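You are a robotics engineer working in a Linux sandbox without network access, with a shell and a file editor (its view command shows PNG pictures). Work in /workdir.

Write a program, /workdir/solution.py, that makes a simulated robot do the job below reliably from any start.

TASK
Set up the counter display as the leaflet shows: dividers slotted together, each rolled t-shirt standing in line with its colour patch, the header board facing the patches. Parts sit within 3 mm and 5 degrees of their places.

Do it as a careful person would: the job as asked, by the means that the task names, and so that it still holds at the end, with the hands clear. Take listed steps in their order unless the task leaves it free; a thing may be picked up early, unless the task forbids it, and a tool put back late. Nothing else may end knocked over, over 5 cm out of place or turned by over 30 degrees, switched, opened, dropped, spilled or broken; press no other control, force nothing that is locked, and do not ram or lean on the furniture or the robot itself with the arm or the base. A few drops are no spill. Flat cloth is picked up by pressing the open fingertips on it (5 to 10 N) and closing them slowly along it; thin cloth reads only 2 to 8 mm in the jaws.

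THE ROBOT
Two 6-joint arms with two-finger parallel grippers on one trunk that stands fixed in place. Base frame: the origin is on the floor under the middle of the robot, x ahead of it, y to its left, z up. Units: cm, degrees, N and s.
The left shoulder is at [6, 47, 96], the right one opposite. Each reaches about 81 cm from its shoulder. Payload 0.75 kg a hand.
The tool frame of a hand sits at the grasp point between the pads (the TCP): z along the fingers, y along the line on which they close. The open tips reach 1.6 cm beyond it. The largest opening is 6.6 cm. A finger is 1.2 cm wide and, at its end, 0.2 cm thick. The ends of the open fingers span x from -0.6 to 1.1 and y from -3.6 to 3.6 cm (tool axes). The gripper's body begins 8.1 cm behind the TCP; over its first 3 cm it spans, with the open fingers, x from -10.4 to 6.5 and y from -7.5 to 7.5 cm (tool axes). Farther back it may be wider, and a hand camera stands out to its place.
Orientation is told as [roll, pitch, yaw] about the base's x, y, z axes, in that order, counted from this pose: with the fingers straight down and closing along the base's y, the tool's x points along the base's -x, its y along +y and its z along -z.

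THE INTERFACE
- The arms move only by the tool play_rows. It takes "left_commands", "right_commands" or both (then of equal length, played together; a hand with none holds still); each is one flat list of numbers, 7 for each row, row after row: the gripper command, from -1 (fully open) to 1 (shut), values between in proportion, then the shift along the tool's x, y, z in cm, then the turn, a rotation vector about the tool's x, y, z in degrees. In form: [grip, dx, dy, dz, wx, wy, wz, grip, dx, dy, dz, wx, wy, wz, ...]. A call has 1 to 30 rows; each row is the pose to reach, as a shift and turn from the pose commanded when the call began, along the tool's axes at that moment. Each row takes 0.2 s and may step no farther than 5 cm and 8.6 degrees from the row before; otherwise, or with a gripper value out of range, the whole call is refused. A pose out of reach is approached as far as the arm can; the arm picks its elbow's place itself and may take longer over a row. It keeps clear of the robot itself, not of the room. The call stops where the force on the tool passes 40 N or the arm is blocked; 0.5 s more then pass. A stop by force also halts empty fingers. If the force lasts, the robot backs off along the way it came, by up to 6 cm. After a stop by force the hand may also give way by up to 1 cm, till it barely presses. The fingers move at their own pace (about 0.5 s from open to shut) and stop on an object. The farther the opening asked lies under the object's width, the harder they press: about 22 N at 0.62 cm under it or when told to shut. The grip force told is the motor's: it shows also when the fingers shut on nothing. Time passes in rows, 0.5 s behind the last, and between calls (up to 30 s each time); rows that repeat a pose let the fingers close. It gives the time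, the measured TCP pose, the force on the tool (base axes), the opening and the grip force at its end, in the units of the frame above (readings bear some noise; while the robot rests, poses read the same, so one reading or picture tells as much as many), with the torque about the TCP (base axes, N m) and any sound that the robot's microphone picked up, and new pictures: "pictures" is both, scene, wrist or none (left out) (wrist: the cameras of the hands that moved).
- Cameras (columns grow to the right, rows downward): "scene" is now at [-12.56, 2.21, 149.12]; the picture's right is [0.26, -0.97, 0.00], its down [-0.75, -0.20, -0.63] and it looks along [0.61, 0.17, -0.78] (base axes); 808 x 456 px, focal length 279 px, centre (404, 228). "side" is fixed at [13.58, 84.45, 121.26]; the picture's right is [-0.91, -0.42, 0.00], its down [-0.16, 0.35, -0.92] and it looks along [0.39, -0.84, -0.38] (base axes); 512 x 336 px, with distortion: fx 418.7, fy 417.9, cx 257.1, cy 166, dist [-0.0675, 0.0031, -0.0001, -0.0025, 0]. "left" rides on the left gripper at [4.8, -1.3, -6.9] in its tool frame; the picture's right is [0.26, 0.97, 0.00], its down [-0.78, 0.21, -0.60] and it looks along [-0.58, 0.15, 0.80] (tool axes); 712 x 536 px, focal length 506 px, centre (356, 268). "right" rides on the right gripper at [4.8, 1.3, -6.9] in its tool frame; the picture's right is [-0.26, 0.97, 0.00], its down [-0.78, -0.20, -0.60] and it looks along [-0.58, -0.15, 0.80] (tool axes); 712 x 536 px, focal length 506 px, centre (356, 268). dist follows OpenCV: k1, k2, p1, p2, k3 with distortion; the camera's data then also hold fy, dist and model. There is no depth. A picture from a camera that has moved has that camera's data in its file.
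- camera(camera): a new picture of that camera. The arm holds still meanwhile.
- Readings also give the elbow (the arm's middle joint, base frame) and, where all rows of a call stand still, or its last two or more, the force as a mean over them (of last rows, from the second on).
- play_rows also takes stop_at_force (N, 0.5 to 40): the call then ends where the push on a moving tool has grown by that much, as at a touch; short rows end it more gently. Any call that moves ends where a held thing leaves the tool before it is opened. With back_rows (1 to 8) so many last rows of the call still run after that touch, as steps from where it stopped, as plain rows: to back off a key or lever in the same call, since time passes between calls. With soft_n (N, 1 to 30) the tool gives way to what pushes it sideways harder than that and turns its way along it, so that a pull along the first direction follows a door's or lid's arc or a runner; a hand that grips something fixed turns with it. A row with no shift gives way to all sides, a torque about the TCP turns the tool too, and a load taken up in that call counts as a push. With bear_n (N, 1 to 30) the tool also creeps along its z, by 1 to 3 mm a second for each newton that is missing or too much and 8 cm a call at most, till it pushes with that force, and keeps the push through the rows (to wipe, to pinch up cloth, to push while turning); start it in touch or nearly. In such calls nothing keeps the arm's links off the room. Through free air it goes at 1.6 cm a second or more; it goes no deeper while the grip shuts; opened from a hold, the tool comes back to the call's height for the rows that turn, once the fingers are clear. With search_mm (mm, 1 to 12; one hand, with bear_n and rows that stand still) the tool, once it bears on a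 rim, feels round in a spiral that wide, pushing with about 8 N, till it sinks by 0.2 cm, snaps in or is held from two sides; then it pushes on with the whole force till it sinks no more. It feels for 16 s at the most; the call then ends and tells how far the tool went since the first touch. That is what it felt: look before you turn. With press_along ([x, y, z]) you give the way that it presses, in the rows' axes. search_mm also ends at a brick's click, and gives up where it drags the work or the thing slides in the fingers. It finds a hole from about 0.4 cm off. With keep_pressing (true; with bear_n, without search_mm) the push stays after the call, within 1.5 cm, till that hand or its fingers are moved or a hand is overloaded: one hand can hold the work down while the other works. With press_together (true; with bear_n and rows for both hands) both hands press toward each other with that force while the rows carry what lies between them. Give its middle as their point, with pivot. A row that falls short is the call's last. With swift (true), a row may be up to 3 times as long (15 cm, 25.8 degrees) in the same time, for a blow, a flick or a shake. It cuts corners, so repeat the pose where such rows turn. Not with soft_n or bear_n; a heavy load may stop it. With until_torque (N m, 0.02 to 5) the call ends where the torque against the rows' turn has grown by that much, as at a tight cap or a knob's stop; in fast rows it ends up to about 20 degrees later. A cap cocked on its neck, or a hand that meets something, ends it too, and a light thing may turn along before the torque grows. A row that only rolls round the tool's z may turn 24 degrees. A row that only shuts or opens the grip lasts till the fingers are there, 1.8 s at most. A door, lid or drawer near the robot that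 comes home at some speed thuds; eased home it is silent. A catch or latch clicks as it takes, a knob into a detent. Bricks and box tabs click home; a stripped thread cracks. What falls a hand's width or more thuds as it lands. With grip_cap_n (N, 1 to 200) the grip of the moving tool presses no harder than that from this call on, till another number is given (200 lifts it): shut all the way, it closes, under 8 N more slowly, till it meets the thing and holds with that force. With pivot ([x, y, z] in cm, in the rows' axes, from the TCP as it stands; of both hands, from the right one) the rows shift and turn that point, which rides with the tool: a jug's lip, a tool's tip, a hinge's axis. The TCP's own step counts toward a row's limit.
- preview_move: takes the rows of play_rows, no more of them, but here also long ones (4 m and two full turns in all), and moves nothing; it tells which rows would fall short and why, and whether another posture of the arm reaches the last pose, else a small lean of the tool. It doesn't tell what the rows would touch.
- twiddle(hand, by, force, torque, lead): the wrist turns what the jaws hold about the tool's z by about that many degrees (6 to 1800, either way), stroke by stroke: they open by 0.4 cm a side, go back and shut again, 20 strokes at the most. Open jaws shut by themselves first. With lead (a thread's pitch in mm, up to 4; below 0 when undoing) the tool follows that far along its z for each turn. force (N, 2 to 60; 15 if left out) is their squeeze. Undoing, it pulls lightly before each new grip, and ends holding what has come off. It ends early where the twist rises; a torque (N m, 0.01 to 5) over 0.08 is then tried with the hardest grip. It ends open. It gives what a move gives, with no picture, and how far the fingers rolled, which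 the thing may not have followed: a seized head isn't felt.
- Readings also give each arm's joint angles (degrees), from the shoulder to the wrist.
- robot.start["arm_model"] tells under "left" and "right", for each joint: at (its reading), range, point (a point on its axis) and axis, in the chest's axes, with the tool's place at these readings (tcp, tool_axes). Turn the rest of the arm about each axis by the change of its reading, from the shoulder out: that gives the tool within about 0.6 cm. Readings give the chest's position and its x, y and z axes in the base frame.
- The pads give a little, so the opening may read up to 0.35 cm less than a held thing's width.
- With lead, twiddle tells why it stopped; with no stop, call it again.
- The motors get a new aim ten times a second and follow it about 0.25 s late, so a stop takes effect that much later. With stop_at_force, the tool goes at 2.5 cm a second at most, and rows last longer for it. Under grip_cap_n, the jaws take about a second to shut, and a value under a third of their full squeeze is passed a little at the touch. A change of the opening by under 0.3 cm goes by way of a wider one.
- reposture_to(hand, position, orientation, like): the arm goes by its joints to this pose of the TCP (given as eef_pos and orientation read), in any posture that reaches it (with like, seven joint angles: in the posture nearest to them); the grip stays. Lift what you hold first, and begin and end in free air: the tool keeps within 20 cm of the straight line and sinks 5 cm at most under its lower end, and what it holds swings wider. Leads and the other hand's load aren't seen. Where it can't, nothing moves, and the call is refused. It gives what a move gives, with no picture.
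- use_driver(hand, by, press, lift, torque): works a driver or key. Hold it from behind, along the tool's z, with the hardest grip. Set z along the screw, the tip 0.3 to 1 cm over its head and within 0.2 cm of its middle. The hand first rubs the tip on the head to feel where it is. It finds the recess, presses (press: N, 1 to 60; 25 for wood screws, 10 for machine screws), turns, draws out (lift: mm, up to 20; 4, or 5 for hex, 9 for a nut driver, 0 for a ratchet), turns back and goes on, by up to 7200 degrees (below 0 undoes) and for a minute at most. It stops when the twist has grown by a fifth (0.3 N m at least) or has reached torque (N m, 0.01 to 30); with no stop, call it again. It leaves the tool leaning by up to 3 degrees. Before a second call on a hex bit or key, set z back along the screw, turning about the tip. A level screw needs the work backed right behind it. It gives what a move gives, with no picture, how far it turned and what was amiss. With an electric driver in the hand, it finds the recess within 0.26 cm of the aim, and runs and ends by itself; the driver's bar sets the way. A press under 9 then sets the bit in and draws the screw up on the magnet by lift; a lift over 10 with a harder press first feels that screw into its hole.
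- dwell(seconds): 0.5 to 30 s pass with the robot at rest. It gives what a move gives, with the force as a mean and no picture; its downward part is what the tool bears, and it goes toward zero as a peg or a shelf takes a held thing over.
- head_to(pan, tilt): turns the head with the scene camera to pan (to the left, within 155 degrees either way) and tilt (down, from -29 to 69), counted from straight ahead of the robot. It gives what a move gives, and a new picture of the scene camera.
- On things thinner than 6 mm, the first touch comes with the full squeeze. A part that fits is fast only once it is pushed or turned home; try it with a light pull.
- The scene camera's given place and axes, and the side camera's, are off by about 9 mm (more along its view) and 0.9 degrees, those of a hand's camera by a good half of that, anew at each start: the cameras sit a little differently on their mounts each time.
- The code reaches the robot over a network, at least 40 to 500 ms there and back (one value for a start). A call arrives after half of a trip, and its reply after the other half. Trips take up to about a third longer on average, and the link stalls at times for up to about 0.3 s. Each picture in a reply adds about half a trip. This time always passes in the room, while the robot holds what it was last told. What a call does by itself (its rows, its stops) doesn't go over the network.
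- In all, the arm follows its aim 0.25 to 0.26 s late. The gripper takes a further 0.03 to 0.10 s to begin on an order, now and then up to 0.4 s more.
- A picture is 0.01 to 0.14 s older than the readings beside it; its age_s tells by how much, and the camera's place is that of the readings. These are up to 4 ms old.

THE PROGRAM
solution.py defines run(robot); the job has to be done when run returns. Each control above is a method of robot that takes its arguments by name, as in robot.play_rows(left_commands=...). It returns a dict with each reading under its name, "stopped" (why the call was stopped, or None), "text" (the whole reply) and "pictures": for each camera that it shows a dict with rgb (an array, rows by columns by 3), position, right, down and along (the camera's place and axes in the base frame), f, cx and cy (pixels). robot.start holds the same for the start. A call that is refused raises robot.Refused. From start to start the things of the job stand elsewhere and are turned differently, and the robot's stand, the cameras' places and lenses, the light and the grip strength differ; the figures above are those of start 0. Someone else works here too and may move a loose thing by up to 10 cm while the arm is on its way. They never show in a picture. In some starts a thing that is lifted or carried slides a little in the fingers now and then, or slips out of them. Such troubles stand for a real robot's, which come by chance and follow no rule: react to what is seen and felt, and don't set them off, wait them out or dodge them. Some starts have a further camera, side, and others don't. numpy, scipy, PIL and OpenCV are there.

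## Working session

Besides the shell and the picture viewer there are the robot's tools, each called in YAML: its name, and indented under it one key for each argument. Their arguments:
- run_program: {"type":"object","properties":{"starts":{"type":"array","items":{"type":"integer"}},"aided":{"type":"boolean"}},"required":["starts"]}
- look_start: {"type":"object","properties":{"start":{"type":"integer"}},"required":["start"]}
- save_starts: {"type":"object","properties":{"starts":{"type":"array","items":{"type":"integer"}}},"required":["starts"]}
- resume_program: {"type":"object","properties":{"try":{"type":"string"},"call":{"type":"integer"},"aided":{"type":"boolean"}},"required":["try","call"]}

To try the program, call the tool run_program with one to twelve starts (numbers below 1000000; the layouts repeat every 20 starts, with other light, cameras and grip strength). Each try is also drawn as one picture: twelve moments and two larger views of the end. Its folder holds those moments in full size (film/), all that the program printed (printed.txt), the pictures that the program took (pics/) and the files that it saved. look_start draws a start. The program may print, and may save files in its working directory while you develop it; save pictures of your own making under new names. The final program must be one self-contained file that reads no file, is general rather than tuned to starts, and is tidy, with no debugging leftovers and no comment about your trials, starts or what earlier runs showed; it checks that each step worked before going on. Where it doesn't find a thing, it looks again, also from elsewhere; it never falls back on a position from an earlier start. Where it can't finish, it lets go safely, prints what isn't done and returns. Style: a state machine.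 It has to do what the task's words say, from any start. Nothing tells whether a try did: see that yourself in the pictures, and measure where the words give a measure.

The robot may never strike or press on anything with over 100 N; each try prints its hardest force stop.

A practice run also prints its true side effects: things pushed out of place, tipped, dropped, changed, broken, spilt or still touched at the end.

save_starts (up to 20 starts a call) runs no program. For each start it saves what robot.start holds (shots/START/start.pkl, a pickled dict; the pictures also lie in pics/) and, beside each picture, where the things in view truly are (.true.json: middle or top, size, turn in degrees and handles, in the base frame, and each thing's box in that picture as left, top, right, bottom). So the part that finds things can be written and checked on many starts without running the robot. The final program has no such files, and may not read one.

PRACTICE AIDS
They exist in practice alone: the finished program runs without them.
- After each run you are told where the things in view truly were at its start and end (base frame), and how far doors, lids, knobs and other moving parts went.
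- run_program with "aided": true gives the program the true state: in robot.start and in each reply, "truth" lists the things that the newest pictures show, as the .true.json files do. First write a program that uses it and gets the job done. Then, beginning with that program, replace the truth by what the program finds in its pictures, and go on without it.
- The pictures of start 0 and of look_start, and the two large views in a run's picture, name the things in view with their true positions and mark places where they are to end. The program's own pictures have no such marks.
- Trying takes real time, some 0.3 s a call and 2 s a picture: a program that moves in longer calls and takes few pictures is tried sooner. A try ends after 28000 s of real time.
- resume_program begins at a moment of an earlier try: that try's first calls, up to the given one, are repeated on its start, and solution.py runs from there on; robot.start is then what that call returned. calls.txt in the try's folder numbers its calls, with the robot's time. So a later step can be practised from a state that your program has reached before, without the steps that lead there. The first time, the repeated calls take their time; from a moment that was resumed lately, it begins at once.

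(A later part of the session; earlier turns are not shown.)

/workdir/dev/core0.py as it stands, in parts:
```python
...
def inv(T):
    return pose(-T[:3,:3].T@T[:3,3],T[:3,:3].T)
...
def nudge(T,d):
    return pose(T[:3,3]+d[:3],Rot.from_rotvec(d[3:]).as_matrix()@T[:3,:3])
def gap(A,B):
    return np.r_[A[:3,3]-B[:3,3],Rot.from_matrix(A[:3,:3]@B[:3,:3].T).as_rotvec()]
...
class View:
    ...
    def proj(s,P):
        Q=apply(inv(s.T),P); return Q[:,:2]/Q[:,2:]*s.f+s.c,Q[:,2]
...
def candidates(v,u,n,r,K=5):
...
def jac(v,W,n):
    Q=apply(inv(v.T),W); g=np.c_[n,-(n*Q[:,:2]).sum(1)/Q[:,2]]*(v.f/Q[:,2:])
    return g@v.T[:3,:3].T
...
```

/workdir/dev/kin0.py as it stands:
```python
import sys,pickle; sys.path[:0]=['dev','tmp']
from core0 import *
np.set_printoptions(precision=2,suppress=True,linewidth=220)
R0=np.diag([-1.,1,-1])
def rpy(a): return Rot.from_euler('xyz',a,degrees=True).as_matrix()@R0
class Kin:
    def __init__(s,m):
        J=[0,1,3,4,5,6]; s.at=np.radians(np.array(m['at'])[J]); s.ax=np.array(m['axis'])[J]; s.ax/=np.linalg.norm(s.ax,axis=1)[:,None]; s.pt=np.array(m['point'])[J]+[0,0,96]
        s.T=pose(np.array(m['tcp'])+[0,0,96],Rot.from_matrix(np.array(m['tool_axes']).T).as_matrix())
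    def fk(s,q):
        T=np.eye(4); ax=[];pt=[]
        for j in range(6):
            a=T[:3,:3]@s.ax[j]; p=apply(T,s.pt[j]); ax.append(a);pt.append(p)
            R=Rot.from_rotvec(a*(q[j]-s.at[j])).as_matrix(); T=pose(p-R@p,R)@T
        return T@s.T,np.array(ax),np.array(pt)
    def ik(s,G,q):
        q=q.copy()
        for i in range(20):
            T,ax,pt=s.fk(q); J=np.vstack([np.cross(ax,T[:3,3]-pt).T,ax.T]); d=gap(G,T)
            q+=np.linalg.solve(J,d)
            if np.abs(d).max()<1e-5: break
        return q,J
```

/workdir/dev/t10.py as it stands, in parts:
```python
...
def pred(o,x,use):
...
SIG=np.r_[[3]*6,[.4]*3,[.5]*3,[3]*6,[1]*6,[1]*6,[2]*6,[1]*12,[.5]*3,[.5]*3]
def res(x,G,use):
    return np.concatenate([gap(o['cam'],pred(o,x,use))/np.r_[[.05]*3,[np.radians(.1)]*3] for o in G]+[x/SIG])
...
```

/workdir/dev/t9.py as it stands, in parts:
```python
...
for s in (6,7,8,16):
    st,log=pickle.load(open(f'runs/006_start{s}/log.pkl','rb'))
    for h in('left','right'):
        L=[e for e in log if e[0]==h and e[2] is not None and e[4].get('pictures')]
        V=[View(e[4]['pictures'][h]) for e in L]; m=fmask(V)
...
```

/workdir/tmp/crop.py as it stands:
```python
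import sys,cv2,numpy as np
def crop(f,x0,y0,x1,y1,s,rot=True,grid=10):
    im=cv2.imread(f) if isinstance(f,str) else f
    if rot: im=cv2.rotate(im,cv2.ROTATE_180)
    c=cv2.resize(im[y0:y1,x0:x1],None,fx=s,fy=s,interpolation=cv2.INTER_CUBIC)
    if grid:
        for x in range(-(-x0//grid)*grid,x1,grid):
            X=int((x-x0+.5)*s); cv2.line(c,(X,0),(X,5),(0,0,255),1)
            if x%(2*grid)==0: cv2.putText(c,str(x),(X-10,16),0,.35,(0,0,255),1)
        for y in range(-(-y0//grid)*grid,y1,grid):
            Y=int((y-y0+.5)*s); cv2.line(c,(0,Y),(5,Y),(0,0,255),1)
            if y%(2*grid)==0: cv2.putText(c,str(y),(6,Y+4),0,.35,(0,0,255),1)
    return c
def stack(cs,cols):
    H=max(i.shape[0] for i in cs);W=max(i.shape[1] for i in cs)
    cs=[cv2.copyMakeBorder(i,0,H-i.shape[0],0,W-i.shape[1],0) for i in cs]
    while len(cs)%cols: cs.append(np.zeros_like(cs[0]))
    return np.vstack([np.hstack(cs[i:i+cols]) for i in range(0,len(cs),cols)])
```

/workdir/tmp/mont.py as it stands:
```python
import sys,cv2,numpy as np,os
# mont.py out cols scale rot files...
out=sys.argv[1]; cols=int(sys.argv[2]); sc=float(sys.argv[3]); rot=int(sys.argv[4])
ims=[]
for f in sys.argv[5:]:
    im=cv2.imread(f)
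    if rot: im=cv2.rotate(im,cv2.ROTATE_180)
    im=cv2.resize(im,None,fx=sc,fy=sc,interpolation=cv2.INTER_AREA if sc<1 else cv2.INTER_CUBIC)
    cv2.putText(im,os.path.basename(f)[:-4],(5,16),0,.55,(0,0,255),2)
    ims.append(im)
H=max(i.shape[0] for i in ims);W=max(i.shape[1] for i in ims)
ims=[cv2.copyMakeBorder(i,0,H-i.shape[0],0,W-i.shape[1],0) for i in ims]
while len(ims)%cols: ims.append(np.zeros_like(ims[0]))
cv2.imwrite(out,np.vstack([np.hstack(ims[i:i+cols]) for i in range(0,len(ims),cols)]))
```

```bash
cd /workdir && cat > dev/t11.py <<'EOF'
from t10 import *
import t10
for use,sg in ((['base'],[1,1,1,.5,.5,.01]),(['base'],[1,1,1,.001,.001,.001]),(['sag','base'],[1,1,1,.001,.001,.001]),(['sag','base'],[1,1,1,.5,.5,.01])):
    print(use,sg); SIG[48:54]=sg; SIG[6:9]=[.5,.5,1]
    for key in sorted({(o['s'],o['h']) for o in O}):
        G=[o for o in O if (o['s'],o['h'])==key]
        x=np.zeros(54)
        for it in range(3):
            r=res(x,G,use); J=np.array([(res(x+1e-4*e,G,use)-r)/1e-4 for e in np.eye(54)]).T; x=x-np.linalg.lstsq(J,r,rcond=None)[0]
            E=np.array([gap(o['cam'],pred(o,x,use)) for o in G])
            if it==1: G=[o for o,e in zip(G,E) if np.linalg.norm(e[:3])<.2 or np.linalg.norm(e[:3])<2*np.median(np.linalg.norm(E[:,:3],axis=1))]
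        print(key,len(G),(E[:,:3].std(0)*10).round(2),np.degrees(E[:,3:]).std(0).round(2),'off',x[:6].round(1),'mnt',x[6:12].round(2),'base',x[48:53].round(2),x[13:17].round(1) if 'sag' in use else '')
EOF
time python dev/t11.py
```

```text
['base'] [1, 1, 1, 0.5, 0.5, 0.01]
(6, 'left') 22 [0.28 0.36 0.24] [0.05 0.04 0.07] off [ 1.2 -0.5 -0.5 -3.4  4.3 -3.4] mnt [ 0.63  0.27 -0.55 -0.26  0.36  0.31] base [ 1.14 -0.28 -0.3   0.45  0.61] 
(6, 'right') 22 [0.19 0.17 0.2 ] [0.03 0.03 0.02] off [-1.2 -0.4  0.2  3.3  0.6  2.3] mnt [ 0.57 -0.29 -0.15 -0.34  0.16  0.13] base [ 0.28 -0.18 -0.02  0.12  0.21] 
(7, 'left') 22 [0.16 0.28 0.2 ] [0.03 0.04 0.03] off [ 0.4 -0.4  0.3 -1.5 -2.1  3.5] mnt [ 0.18  0.45 -0.86  0.32  0.25  0.04] base [-0.49 -0.28 -0.08  0.16  0.18] 
(7, 'right') 22 [0.19 0.18 0.19] [0.03 0.04 0.03] off [ 0.1  0.  -0.  -0.5  1.5 -2.5] mnt [ 0.02  0.16  0.01  0.21 -0.   -0.1 ] base [ 0.54  0.06 -0.07 -0.1  -0.07] 
(8, 'left') 22 [0.24 0.2  0.22] [0.04 0.05 0.03] off [-1.4  0.3  0.2  4.3 -0.3 -2.9] mnt [ 0.03 -0.21  0.87 -0.17  0.04  0.14] base [-0.02  0.31 -0.09 -0.12 -0.47] 
(8, 'right') 22 [0.23 0.24 0.17] [0.04 0.03 0.04] off [-0.4 -0.2  0.3  1.3 -4.7  1.7] mnt [-0.03  0.13 -0.51  0.31 -0.08  0.01] base [-1.43 -0.03  0.03  0.    0.05] 
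(16, 'left') 14 [0.27 0.53 0.26] [0.07 0.05 0.03] off [ 0.1 -0.8  0.1 -0.2 -1.9 -0.8] mnt [-0.03  0.47 -2.42  0.25 -0.09 -0.04] base [-0.61 -0.06 -0.33  0.12  0.52] 
(16, 'right') 22 [0.18 0.2  0.21] [0.03 0.03 0.02] off [ 1.  -0.  -0.1 -3.  -1.   1.8] mnt [ 0.57 -0.01  0.03  0.1  -0.2  -0.16] base [-0.41  0.24 -0.13 -0.21 -0.09] 
['base'] [1, 1, 1, 0.001, 0.001, 0.001]
(6, 'left') 22 [0.33 0.49 0.32] [0.12 0.09 0.07] off [ 1.2  0.2 -0.4 -3.4  4.1 -3.3] mnt [ 0.62  0.25 -0.5  -0.1   0.35  0.32] base [ 1.17 -0.28 -0.23  0.    0.  ] 
(6, 'right') 22 [0.21 0.19 0.42] [0.04 0.04 0.03] off [-1.2 -0.4  0.3  3.5  0.6  2.3] mnt [ 0.58 -0.26 -0.19 -0.26  0.2   0.17] base [ 0.33 -0.21 -0.1   0.    0.  ] 
(7, 'left') 22 [0.15 0.28 0.24] [0.04 0.05 0.03] off [ 0.4 -0.2  0.4 -1.5 -2.1  3.5] mnt [ 0.17  0.45 -0.86  0.38  0.26  0.06] base [-0.48 -0.29 -0.09  0.    0.  ] 
(7, 'right') 22 [0.2  0.19 0.23] [0.04 0.04 0.03] off [ 0.1  0.  -0.  -0.6  1.6 -2.5] mnt [ 0.02  0.16 -0.01  0.18 -0.03 -0.12] base [ 0.52  0.1  -0.09 -0.   -0.  ] 
(8, 'left') 22 [0.22 0.25 0.29] [0.11 0.06 0.04] off [-1.4 -0.1  0.1  4.2 -0.1 -2.9] mnt [ 0.04 -0.21  0.85 -0.33  0.09  0.18] base [-0.05  0.29 -0.11  0.   -0.  ] 
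(8, 'right') 22 [0.24 0.23 0.2 ] [0.04 0.03 0.04] off [-0.4 -0.2  0.3  1.3 -4.7  1.7] mnt [-0.03  0.13 -0.51  0.33 -0.07  0.02] base [-1.42 -0.04  0.02  0.    0.  ] 
(16, 'left') 13 [0.28 0.3  0.44] [0.07 0.06 0.05] off [ 0.1 -0.4  0.3  0.1 -2.  -0.9] mnt [-0.06  0.42 -2.36  0.38 -0.1  -0.04] base [-0.51  0.02 -0.24 -0.    0.  ] 
(16, 'right') 22 [0.19 0.26 0.32] [0.04 0.05 0.03] off [ 1.   0.1 -0.1 -3.2 -1.   1.8] mnt [ 0.57 -0.01  0.01  0.08 -0.25 -0.19] base [-0.46  0.29 -0.13 -0.   -0.  ] 
['sag', 'base'] [1, 1, 1, 0.001, 0.001, 0.001]
(6, 'left') 22 [0.31 0.5  0.28] [0.11 0.08 0.07] off [ 1.3  0.   0.1 -3.4  4.1 -3.3] mnt [ 0.62  0.23 -0.48 -0.11  0.38  0.32] base [ 1.22 -0.28 -0.22  0.    0.  ] [-0.1  0.7 -0.7  0.5]
(6, 'right') 22 [0.21 0.19 0.37] [0.04 0.04 0.03] off [-1.2 -0.3 -0.3  3.5  0.6  2.2] mnt [ 0.58 -0.26 -0.17 -0.3   0.2   0.17] base [ 0.31 -0.21 -0.03  0.    0.  ] [ 0.1 -1.2 -0.2 -0.1]
(7, 'left') 22 [0.16 0.26 0.23] [0.05 0.04 0.03] off [ 0.4 -0.4  0.3 -1.5 -2.1  3.6] mnt [ 0.17  0.45 -0.87  0.38  0.26  0.05] base [-0.44 -0.29 -0.11  0.    0.  ] [-0.1 -0.2 -0.1  0.4]
(7, 'right') 22 [0.2  0.18 0.24] [0.03 0.04 0.03] off [ 0.1 -0.   0.2 -0.6  1.6 -2.5] mnt [ 0.02  0.15  0.01  0.19 -0.03 -0.12] base [ 0.53  0.1  -0.09 -0.   -0.  ] [-0.   0.4 -0.  -0.3]
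(8, 'left') 22 [0.24 0.26 0.27] [0.07 0.05 0.03] off [-1.4 -0.2 -0.1  4.2 -0.1 -2.9] mnt [ 0.04 -0.16  0.77 -0.26  0.09  0.17] base [-0.05  0.29 -0.24  0.   -0.  ] [-0.1 -0.3  1.   0.6]
(8, 'right') 22 [0.22 0.23 0.2 ] [0.04 0.03 0.04] off [-0.4 -0.1  0.3  1.3 -4.7  1.7] mnt [-0.03  0.13 -0.51  0.31 -0.06  0.02] base [-1.42 -0.05  0.04  0.    0.  ] [ 0.  -0.1 -0.2  0.2]
(16, 'left') 14 [0.28 0.53 0.45] [0.07 0.05 0.04] off [ 0.1 -0.7  0.9  0.  -1.9 -0.8] mnt [-0.05  0.5  -2.44  0.44 -0.1  -0.05] base [-0.46 -0.01 -0.42 -0.    0.  ] [-0.2  1.1 -0.1  1.1]
(16, 'right') 22 [0.19 0.26 0.3 ] [0.03 0.05 0.03] off [ 1.  -0.1  0.3 -3.2 -0.9  1.8] mnt [ 0.57 -0.01  0.02  0.09 -0.24 -0.18] base [-0.43  0.29 -0.18 -0.   -0.  ] [-0.1  0.7  0.1 -0.1]
['sag', 'base'] [1, 1, 1, 0.5, 0.5, 0.01]
(6, 'left') 22 [0.27 0.36 0.22] [0.04 0.04 0.07] off [ 1.2 -0.5 -0.3 -3.4  4.3 -3.4] mnt [ 0.63  0.29 -0.57 -0.25  0.37  0.32] base [ 1.12 -0.28 -0.33  0.49  0.65] [0.  0.5 0.4 0.4]
(6, 'right') 22 [0.19 0.16 0.19] [0.03 0.03 0.02] off [-1.2 -0.4  0.1  3.3  0.6  2.3] mnt [ 0.57 -0.3  -0.14 -0.35  0.16  0.13] base [ 0.28 -0.18 -0.01  0.12  0.21] [ 0.  -0.3 -0.  -0.3]
(7, 'left') 22 [0.16 0.27 0.19] [0.03 0.03 0.03] off [ 0.4 -0.5  0.3 -1.5 -2.1  3.5] mnt [ 0.17  0.46 -0.88  0.33  0.25  0.04] base [-0.47 -0.28 -0.12  0.15  0.19] [-0.1 -0.1  0.1  0.4]
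(7, 'right') 22 [0.19 0.18 0.19] [0.03 0.04 0.03] off [ 0.1  0.   0.1 -0.5  1.6 -2.5] mnt [ 0.02  0.16  0.01  0.21 -0.01 -0.1 ] base [ 0.53  0.06 -0.07 -0.1  -0.07] [-0.   0.3  0.  -0.1]
(8, 'left') 22 [0.25 0.2  0.17] [0.03 0.04 0.03] off [-1.4  0.1  0.3  4.3 -0.2 -2.9] mnt [ 0.03 -0.18  0.82 -0.16  0.05  0.14] base [-0.01  0.31 -0.17 -0.09 -0.39] [-0.1  0.2  0.5  0.4]
(8, 'right') 22 [0.22 0.24 0.17] [0.04 0.04 0.04] off [-0.4 -0.2  0.3  1.3 -4.7  1.7] mnt [-0.03  0.13 -0.51  0.31 -0.07  0.02] base [-1.42 -0.04  0.04  0.01  0.04] [ 0.  -0.  -0.1  0.1]
(16, 'left') 14 [0.26 0.52 0.18] [0.05 0.04 0.03] off [ 0.1 -1.   0.6 -0.2 -1.8 -0.8] mnt [-0.03  0.47 -2.45  0.31 -0.07 -0.02] base [-0.55 -0.08 -0.41  0.04  0.43] [-0.2  0.7  0.3  0.7]
(16, 'right') 22 [0.18 0.2  0.2 ] [0.03 0.03 0.02] off [ 1.  -0.  -0.2 -3.  -1.   1.8] mnt [ 0.57  0.01  0.02  0.1  -0.21 -0.16] base [-0.41  0.24 -0.15 -0.22 -0.07] [ 0.  -0.3  0.2  0.2]
real	0m34.333s
user	0m34.381s
sys	0m0.061s
```

```bash
cd /workdir && ls tmp/e2 && python tmp/mont.py tmp/m.png 3 0.7 1 tmp/e2/{22,24,26,28,30,32}_left*.png
```

```text
00_left_leaf.png
01_left_leaf.png
02_left_t.png
03_left_t.png
04_left_t.png
05_left_t.png
06_left_t.png
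07_left_t.png
08_left_t.png
09_left_t.png
10_left_t.png
11_left_t.png
12_left_r.png
13_left_r.png
14_left_r.png
15_left_r.png
16_left_r.png
17_left_r.png
18_left_r.png
19_left_r.png
20_left_r.png
21_left_r.png
22_left_f.png
23_right_f.png
24_left_f.png
25_right_f.png
26_left_f.png
27_right_f.png
28_left_f.png
29_right_f.png
30_left_f.png
31_right_f.png
32_left_f.png
33_right_f.png
34_right_t.png
35_right_t.png
36_right_t.png
37_right_s.png
38_right_s.png
39_right_s.png
40_right_s.png
41_right_s.png
42_scene_s.png
```

View /workdir/tmp/m.png

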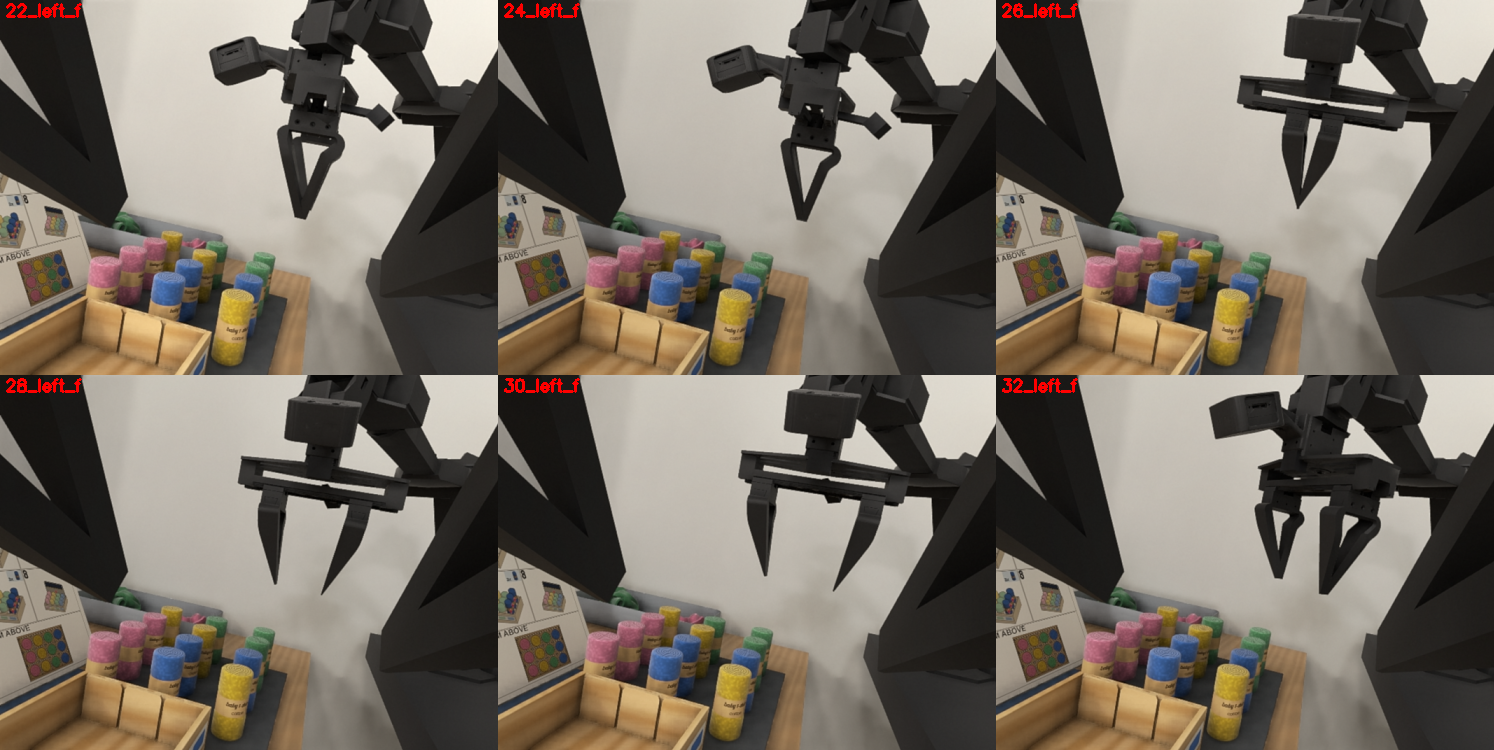

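```bash
cd /workdir && cat > dev/t12.py <<'EOF'
from t10 import *
SIG[48:54]=[1,1,1,.5,.5,.01]; SIG[6:9]=[.5,.5,1]; use=['base']; MT={}
for key in sorted({(o['s'],o['h']) for o in O}):
    G=[o for o in O if (o['s'],o['h'])==key]; x=np.zeros(54)
    for it in range(3):
        r=res(x,G,use); J=np.array([(res(x+1e-4*e,G,use)-r)/1e-4 for e in np.eye(54)]).T; x=x-np.linalg.lstsq(J,r,rcond=None)[0]
        E=np.array([gap(o['cam'],pred(o,x,use)) for o in G])
        if it==1: G=[o for o,e in zip(G,E) if np.linalg.norm(e[:3])<.2 or np.linalg.norm(e[:3])<2*np.median(np.linalg.norm(E[:,:3],axis=1))]
    M0=np.mean([o['M'] for o in G],0); M0[:3,:3]=Rot.from_matrix(M0[:3,:3]).as_matrix()
    MT[key]=(M0@nudge(np.eye(4),np.r_[x[6:9],np.radians(x[9:12])]),M0,G[0]['f'],x); print(key,M0[:3].round(4).tolist(),G[0]['f'],np.std([o['M'][:3,3] for o in G],0))
pickle.dump(MT,open('tmp/MT.pkl','wb'))
M,M0,f,_=MT[6,'left']
def ray(u): d=M[:3,:3]@np.r_[(np.array([711-u[0],535-u[1]])-[355.5,267.5])/f,1]; return d/np.linalg.norm(d)
W=[6.6,4.5,2.3]
PL={'A':[(225,333),(274,346),(325,358)],'B':[(242,295),(288,305),(339,316)],'C':[(195,0),(257,0),(326,0)],'D':[(0,200),(0,182),(62,174)]}
PR={'A':[(560,416),(501,402),(443,388)],'B':[(559,366),(503,354),(447,343)],'C':[(711,112),(645,0),(567,0)],'D':[(711,399),(711,374),(711,330)]}
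for k in 'AB':
    A=[];b=[]
    for P,s in((PL,1),(PR,-1)):
        for u,w in zip(P[k],W):
            d=ray(u); N=np.eye(3)-np.outer(d,d); A.append(N@np.diag([1,s,1])); b.append(N@(M[:3,3]-[0,s*w/2,0]))
    x,r=np.linalg.lstsq(np.vstack(A),np.concatenate(b),rcond=None)[:2]; print(k,x,r)
for k,k0 in (('C','B'),('D','A')):
    A=[];b=[]
    for P,s in((PL,1),(PR,-1)):
        for u,u0,w in zip(P[k],P[k0],W):
            n=np.cross(ray(u),ray(u0)); n/=np.linalg.norm(n); A.append([n[0],n[1]*s]); b.append(n@(M[:3,3]-[0,s*w/2,-3]))
    print(k,'z=-3',np.linalg.lstsq(np.array(A),np.array(b),rcond=None)[:2])
EOF
python dev/t12.py
```

```text
(6, 'left') [[0.2565, -0.7755, -0.5768, 4.7883], [0.9665, 0.2052, 0.154, -1.2349], [-0.0011, -0.597, 0.8022, -6.9628]] 505.5 [0.03 0.02 0.01]
(6, 'right') [[-0.2555, -0.7751, -0.5779, 4.7551], [0.9668, -0.2053, -0.1521, 1.2784], [-0.0007, -0.5975, 0.8018, -6.9181]] 505.5 [0.02 0.02 0.01]
(7, 'left') [[0.2553, -0.7762, -0.5765, 4.8192], [0.9669, 0.2049, 0.1523, -1.2526], [-0.0001, -0.5963, 0.8028, -6.974]] 505.5 [0.02 0.04 0.02]
(7, 'right') [[-0.2568, -0.7755, -0.5768, 4.7777], [0.9665, -0.2064, -0.1528, 1.3013], [-0.0006, -0.5967, 0.8025, -6.9133]] 505.5 [0.02 0.02 0.02]
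(8, 'left') [[0.2551, -0.7765, -0.5762, 4.7571], [0.9669, 0.2059, 0.1506, -1.3031], [0.0018, -0.5956, 0.8033, -6.9624]] 505.5 [0.02 0.02 0.02]
(8, 'right') [[-0.2569, -0.7767, -0.5751, 4.814], [0.9664, -0.2065, -0.1527, 1.2498], [-0.0002, -0.595, 0.8037, -6.9177]] 505.5 [0.02 0.03 0.02]
(16, 'left') [[0.2564, -0.776, -0.5763, 4.1856], [0.9666, 0.206, 0.1526, -1.1099], [0.0003, -0.5961, 0.8029, -6.1551]] 505.5 [0.02 0.02 0.02]
(16, 'right') [[-0.2557, -0.7762, -0.5763, 4.7605], [0.9668, -0.2055, -0.1522, 1.2554], [-0.0003, -0.596, 0.8029, -6.9191]] 505.5 [0.02 0.02 0.02]
A [0.83 0.02 1.51] [0.]
B [-0.01 -0.06  1.23] [0.01]
C z=-3 (array([-1.19,  0.2 ]), array([0.03]))
D z=-3 (array([1.74, 2.06]), array([0.01]))
```

```bash
cd /workdir && cat > dev/t13.py <<'EOF'
from kin0 import *
from crop import *
MT=pickle.load(open('tmp/MT.pkl','rb'))
P=dict(xa=.83,za=1.51,xb=0.,zb=1.23,ya=0.,yb=0.,xc=-1.19,yc=.2,xd=1.74,yd=2.06,xe=.83,ye=.15)
def lines(p,w):
    g=type('P',(),p); out=[]
    for s in(1,-1):
        f=lambda x,y,z:np.array([x,s*(y+w/2),z])
        for a,b,t0,t1 in((f(g.xa,g.ya,g.za),f(g.xb,g.yb,g.zb),.15,.85),(f(g.xb,g.yb,g.zb),f(g.xc,g.yc,-3),.04,1.),(f(g.xe,g.ye,g.za),f(g.xd,g.yd,-3),.04,.75)):
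            n=8 if t0>.1 else 25
            for t in np.linspace(t0,t1,n): out.append(np.r_[a+(b-a)*t,(b-a)/np.linalg.norm(b-a)])
    return np.array(out)
V=[]
for s in(6,7,8,16):
    st,log=pickle.load(open(f'runs/006_start{s}/log.pkl','rb'))
    for h in('left','right'):
        for e in [e for e in log if e[0]==h and e[2] is None][:3]:
            V.append(((s,h),View(e[4]['pictures'][h]),e[4][h+'_width']))
keys=list(P); A=sorted(MT); M={k:MT[k][0].copy() for k in A}
def meas(p,Mk,v,w):
    L=lines(p,w); v.T=Mk; u,z=v.proj(L[:,:3]); t=v.proj(L[:,:3]+.01*L[:,3:])[0]-u; t/=np.linalg.norm(t,axis=1)[:,None]
    return L[:,:3],u,np.c_[-t[:,1],t[:,0]]
def dark(v,u,n,r,P):
    return candidates(v,u,n,r)
for it,(r,sg) in enumerate([(20,8),(16,6),(12,4),(8,3),(6,2),(4,1.5),(3,1),(3,.8),(3,.7),(3,.7)]):
    n=len(keys); N=n+6*len(A); H=np.eye(N)*1e-3; b=np.zeros(N); tot=[]
    for i,k in enumerate(A):
        d=gap(MT[k][0],M[k]); c=M[k][:3,3]; z=np.r_[np.cross([0,0,1],c),0,0,1]
        C=np.diag(np.r_[[.04]*3,np.radians([.06]*3)]**2)+np.outer(z,z)*np.radians(1)**2
        I=np.linalg.inv(C); sl=slice(n+6*i,n+6*i+6); H[sl,sl]+=I; b[sl]+=I@d
    for k,v,w in V:
        W,u,nn=meas(P,M[k],v,w); ok=(u>5).all(1)&(u<[706,530]).all(1); D,Wt=candidates(v,u,nn,r); g=jac(v,W,nn)
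        J=np.zeros((len(u),N)); i=A.index(k); J[:,n+6*i:n+6*i+6]=-np.c_[g,np.cross(W-v.T[:3,3],g)]
        for j,kk in enumerate(keys): q=dict(P); q[kk]+=1e-4; J[:,j]=((lines(q,w)[:,:3]-W)/1e-4*g).sum(1)
        pr=Wt*np.exp(-.5*(D/sg)**2)*ok[:,None]; L=pr.sum(1)+.15; ww=pr.sum(1)/L/sg**2*.1; rr=(pr*D).sum(1)/L/sg**2*.1
        H+=J.T@(ww[:,None]*J); b+=J.T@rr; tot.append(((ww*sg*sg*10>.5)[ok].mean(),np.sqrt(((rr/(ww+1e-9))**2*ww).sum()/ww.sum())))
    x=np.linalg.solve(H,b)
    for kk,d in zip(keys,x): P[kk]+=d
    for i,k in enumerate(A): M[k]=nudge(M[k],x[n+6*i:n+6*i+6])
print({k:round(float(v),3) for k,v in P.items()}); print(np.array(tot).T)
for k in A: d=gap(M[k],MT[k][0]); print(k,d[:3],np.degrees(d[3:]),'vs told',gap(M[k],MT[k][1])[:3],np.degrees(gap(M[k],MT[k][1])[3:]))
pickle.dump((P,M),open('tmp/fing.pkl','wb'))
ims=[]
for i in(0,4):
    k,v,w=V[i]; W,u,nn=meas(P,M[k],v,w); im=(255*(v.rgb[:,:,::-1]/255.)**.6).astype(np.uint8).copy()
    for p in u: cv2.circle(im,tuple(np.round(p*16).astype(int)),20,(0,0,255),-1,cv2.LINE_AA,4)
    ims.append(im[::-1,::-1])
cv2.imwrite('tmp/m.png',np.hstack(ims))
EOF
python dev/t13.py; python -c "
import json
d=json.load(open('shots/0/pics/000_scene.true.json')); print(d if isinstance(d,dict) and 0 else str(d)[:1500])"
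```

```text
{'xa': 0.782, 'za': 1.583, 'xb': -0.146, 'zb': 1.557, 'ya': 0.004, 'yb': -0.006, 'xc': -1.772, 'yc': 0.446, 'xd': 1.757, 'yd': 2.188, 'xe': 0.831, 'ye': 0.191}
[[0.99 1.   1.   0.98 0.99 0.99 1.   1.   0.97 0.97 0.95 0.97 0.98 1.   1.   0.99 0.99 0.98 0.99 1.   0.99 0.98 0.96 0.97]
 [0.32 0.18 0.22 0.27 0.24 0.38 0.18 0.14 0.23 0.23 0.19 0.41 0.35 0.21 0.23 0.21 0.2  0.19 0.5  0.19 0.3  0.23 0.36 0.23]]
(6, 'left') [ 0.02 -0.03  0.05] [-0.    0.01  0.05] vs told [ 0.29  0.55 -0.55] [-0.53 -0.11  0.09]
(6, 'right') [ 0.05 -0.05 -0.08] [ 0.    0.01 -0.56] vs told [ 0.22  0.59 -0.02] [-0.12 -0.38 -0.55]
(7, 'left') [-0.05 -0.    0.03] [-0.   -0.01  0.25] vs told [ 0.14  0.13 -0.92] [-0.13  0.36  0.14]
(7, 'right') [-0.02 -0.02 -0.04] [ 0.02 -0.01  0.12] vs told [-0.16 -0.04 -0.13] [0.03 0.21 0.04]
(8, 'left') [ 0.03 -0.02  0.  ] [-0.04 -0.   -0.11] vs told [-0.3   0.1   0.82] [-0.19 -0.13 -0.02]
(8, 'right') [-0.06 -0.01 -0.08] [ 0.01 -0.03 -0.38] vs told [ 0.14  0.01 -0.56] [-0.02  0.28 -0.32]
(16, 'left') [0.04 0.02 0.16] [-0.    0.04  0.23] vs told [ 1.06 -0.28 -2.06] [0.15 0.26 0.25]
(16, 'right') [ 0.02  0.01 -0.05] [ 0.   -0.01 -0.14] vs told [-0.14  0.56 -0.02] [ 0.23  0.15 -0.15]
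{'time_s': 0.0, 'things': [{'name': 'long divider', 'centre': [43.7, 33.0, 78.0], 'size': [21.6, 0.3, 5.6], 'yaw': -90.0, 'tilt': 0, 'foot_top_z': [75.2, 80.8], 'box': [332, 208, 393, 233]}, {'name': 'long divider', 'centre': [59.3, 33.0, 78.0], 'size': [21.6, 0.3, 5.6], 'yaw': -90.0, 'tilt': 0, 'foot_top_z': [75.2, 80.8], 'box': [350, 179, 406, 202]}, {'name': 'short divider', 'centre': [38.5, 33.0, 78.0], 'size': [15.5, 0.3, 5.6], 'yaw': -90.0, 'tilt': 0, 'foot_top_z': [75.2, 80.8], 'box': [333, 221, 379, 243]}, {'name': 'short divider', 'centre': [48.9, 33.0, 78.0], 'size': [15.5, 0.3, 5.6], 'yaw': -90.0, 'tilt': 0, 'foot_top_z': [75.2, 80.8], 'box': [346, 200, 389, 220]}, {'name': 'short divider', 'centre': [54.1, 33.0, 78.0], 'size': [15.5, 0.3, 5.6], 'yaw': -90.0, 'tilt': 0, 'foot_top_z': [75.2, 80.8], 'box': [352, 190, 394, 210]}, {'name': 'header board', 'centre': [64.5, 33.0, 83.4], 'size': [21.6, 0.3, 16.5], 'yaw': -90.0, 'tilt': 0, 'foot_top_z': [75.2, 91.7], 'box': [352, 147, 410, 192]}, {'name': 'rolled pink t-shirt', 'centre': [61.5, -29.1, 79.7], 'size': [4.4, 4.4, 9.0], 'yaw': -115.0, 'tilt': 0, 'foot_top_z': [75.2, 84.2], 'box': [544, 206, 561, 231]}, {'name': 'rolled pink t-shirt', 'centre': [61.5, -13.5, 79.7], 'size': [4.4, 4.4, 9.0], 'yaw': -90.0, 'tilt': 0, 'foot_top_z': [75.2, 84.2], 'box': [498, 207, 502, 221]}, {'name': 'rolled pink t-shirt', 'centre': [61.5, -21.3, 79.7], 'size': [4.4, 4.4, 9.0], 'yaw': -65.0, 'tilt': 0, 'foot_top_z': [75.2, 84.2], '
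```

View /workdir/tmp/m.png

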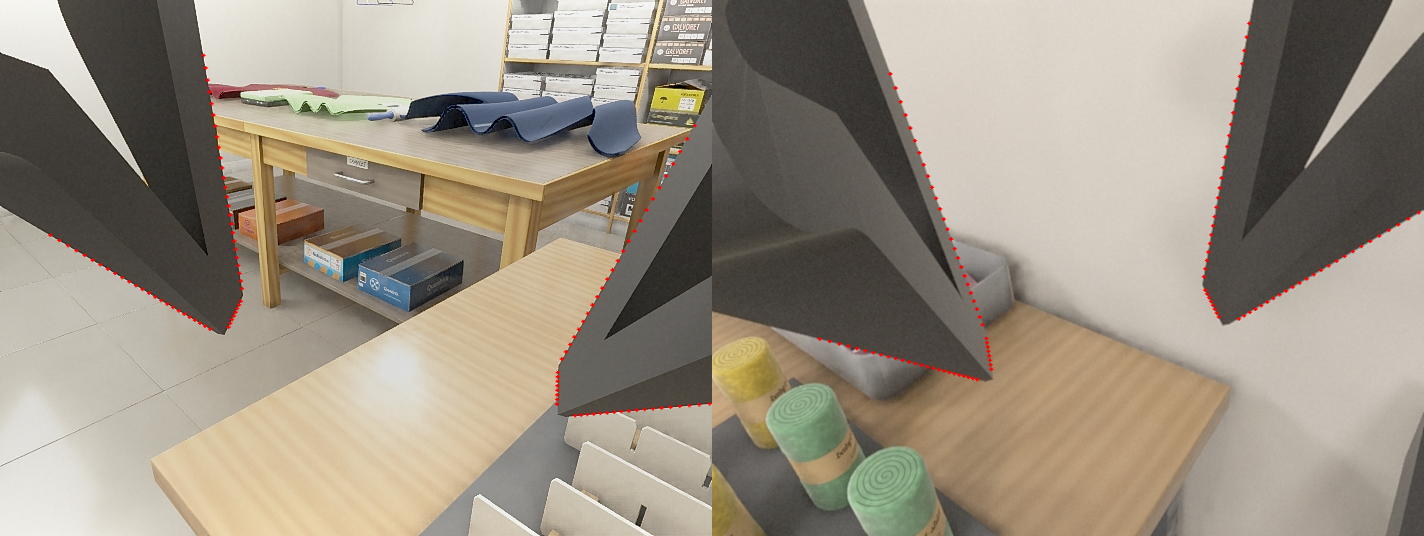

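```bash
cd /workdir && python tmp/mont.py tmp/m.png 1 1.9 1 tmp/e2/01_left_leaf.png; python - <<'EOF'
import json,glob
seen={}
for f in glob.glob('shots/0/pics/*.true.json'):
    for t in json.load(open(f))['things']: seen[tuple(t['centre'])]=(t['name'],t['yaw'],[k for k in t if k not in('name','centre','size','yaw','tilt','foot_top_z','box')])
for k in sorted(seen): print(k,seen[k])
EOF
```

```text
(38.5, 33.0, 78.0) ('short divider', -90.0, [])
(41.5, -36.9, 79.7) ('rolled green t-shirt', -90.0, [])
(41.5, -29.1, 79.7) ('rolled green t-shirt', -65.0, [])
(41.5, -21.3, 79.7) ('rolled blue t-shirt', -140.0, [])
(41.5, -13.5, 79.7) ('rolled yellow t-shirt', -140.0, [])
(43.7, 33.0, 78.0) ('long divider', -90.0, [])
(48.9, 33.0, 78.0) ('short divider', -90.0, [])
(51.5, -36.9, 79.7) ('rolled green t-shirt', -40.0, [])
(51.5, -29.1, 79.7) ('rolled yellow t-shirt', -115.0, [])
(54.1, 33.0, 78.0) ('short divider', -90.0, [])
(59.3, 33.0, 78.0) ('long divider', -90.0, [])
(61.5, -36.9, 79.7) ('rolled yellow t-shirt', -40.0, [])
(61.5, -29.1, 79.7) ('rolled pink t-shirt', -115.0, [])
(61.5, -21.3, 79.7) ('rolled pink t-shirt', -65.0, [])
(61.5, -13.5, 79.7) ('rolled pink t-shirt', -90.0, [])
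(64.5, 33.0, 83.4) ('header board', -90.0, [])
```

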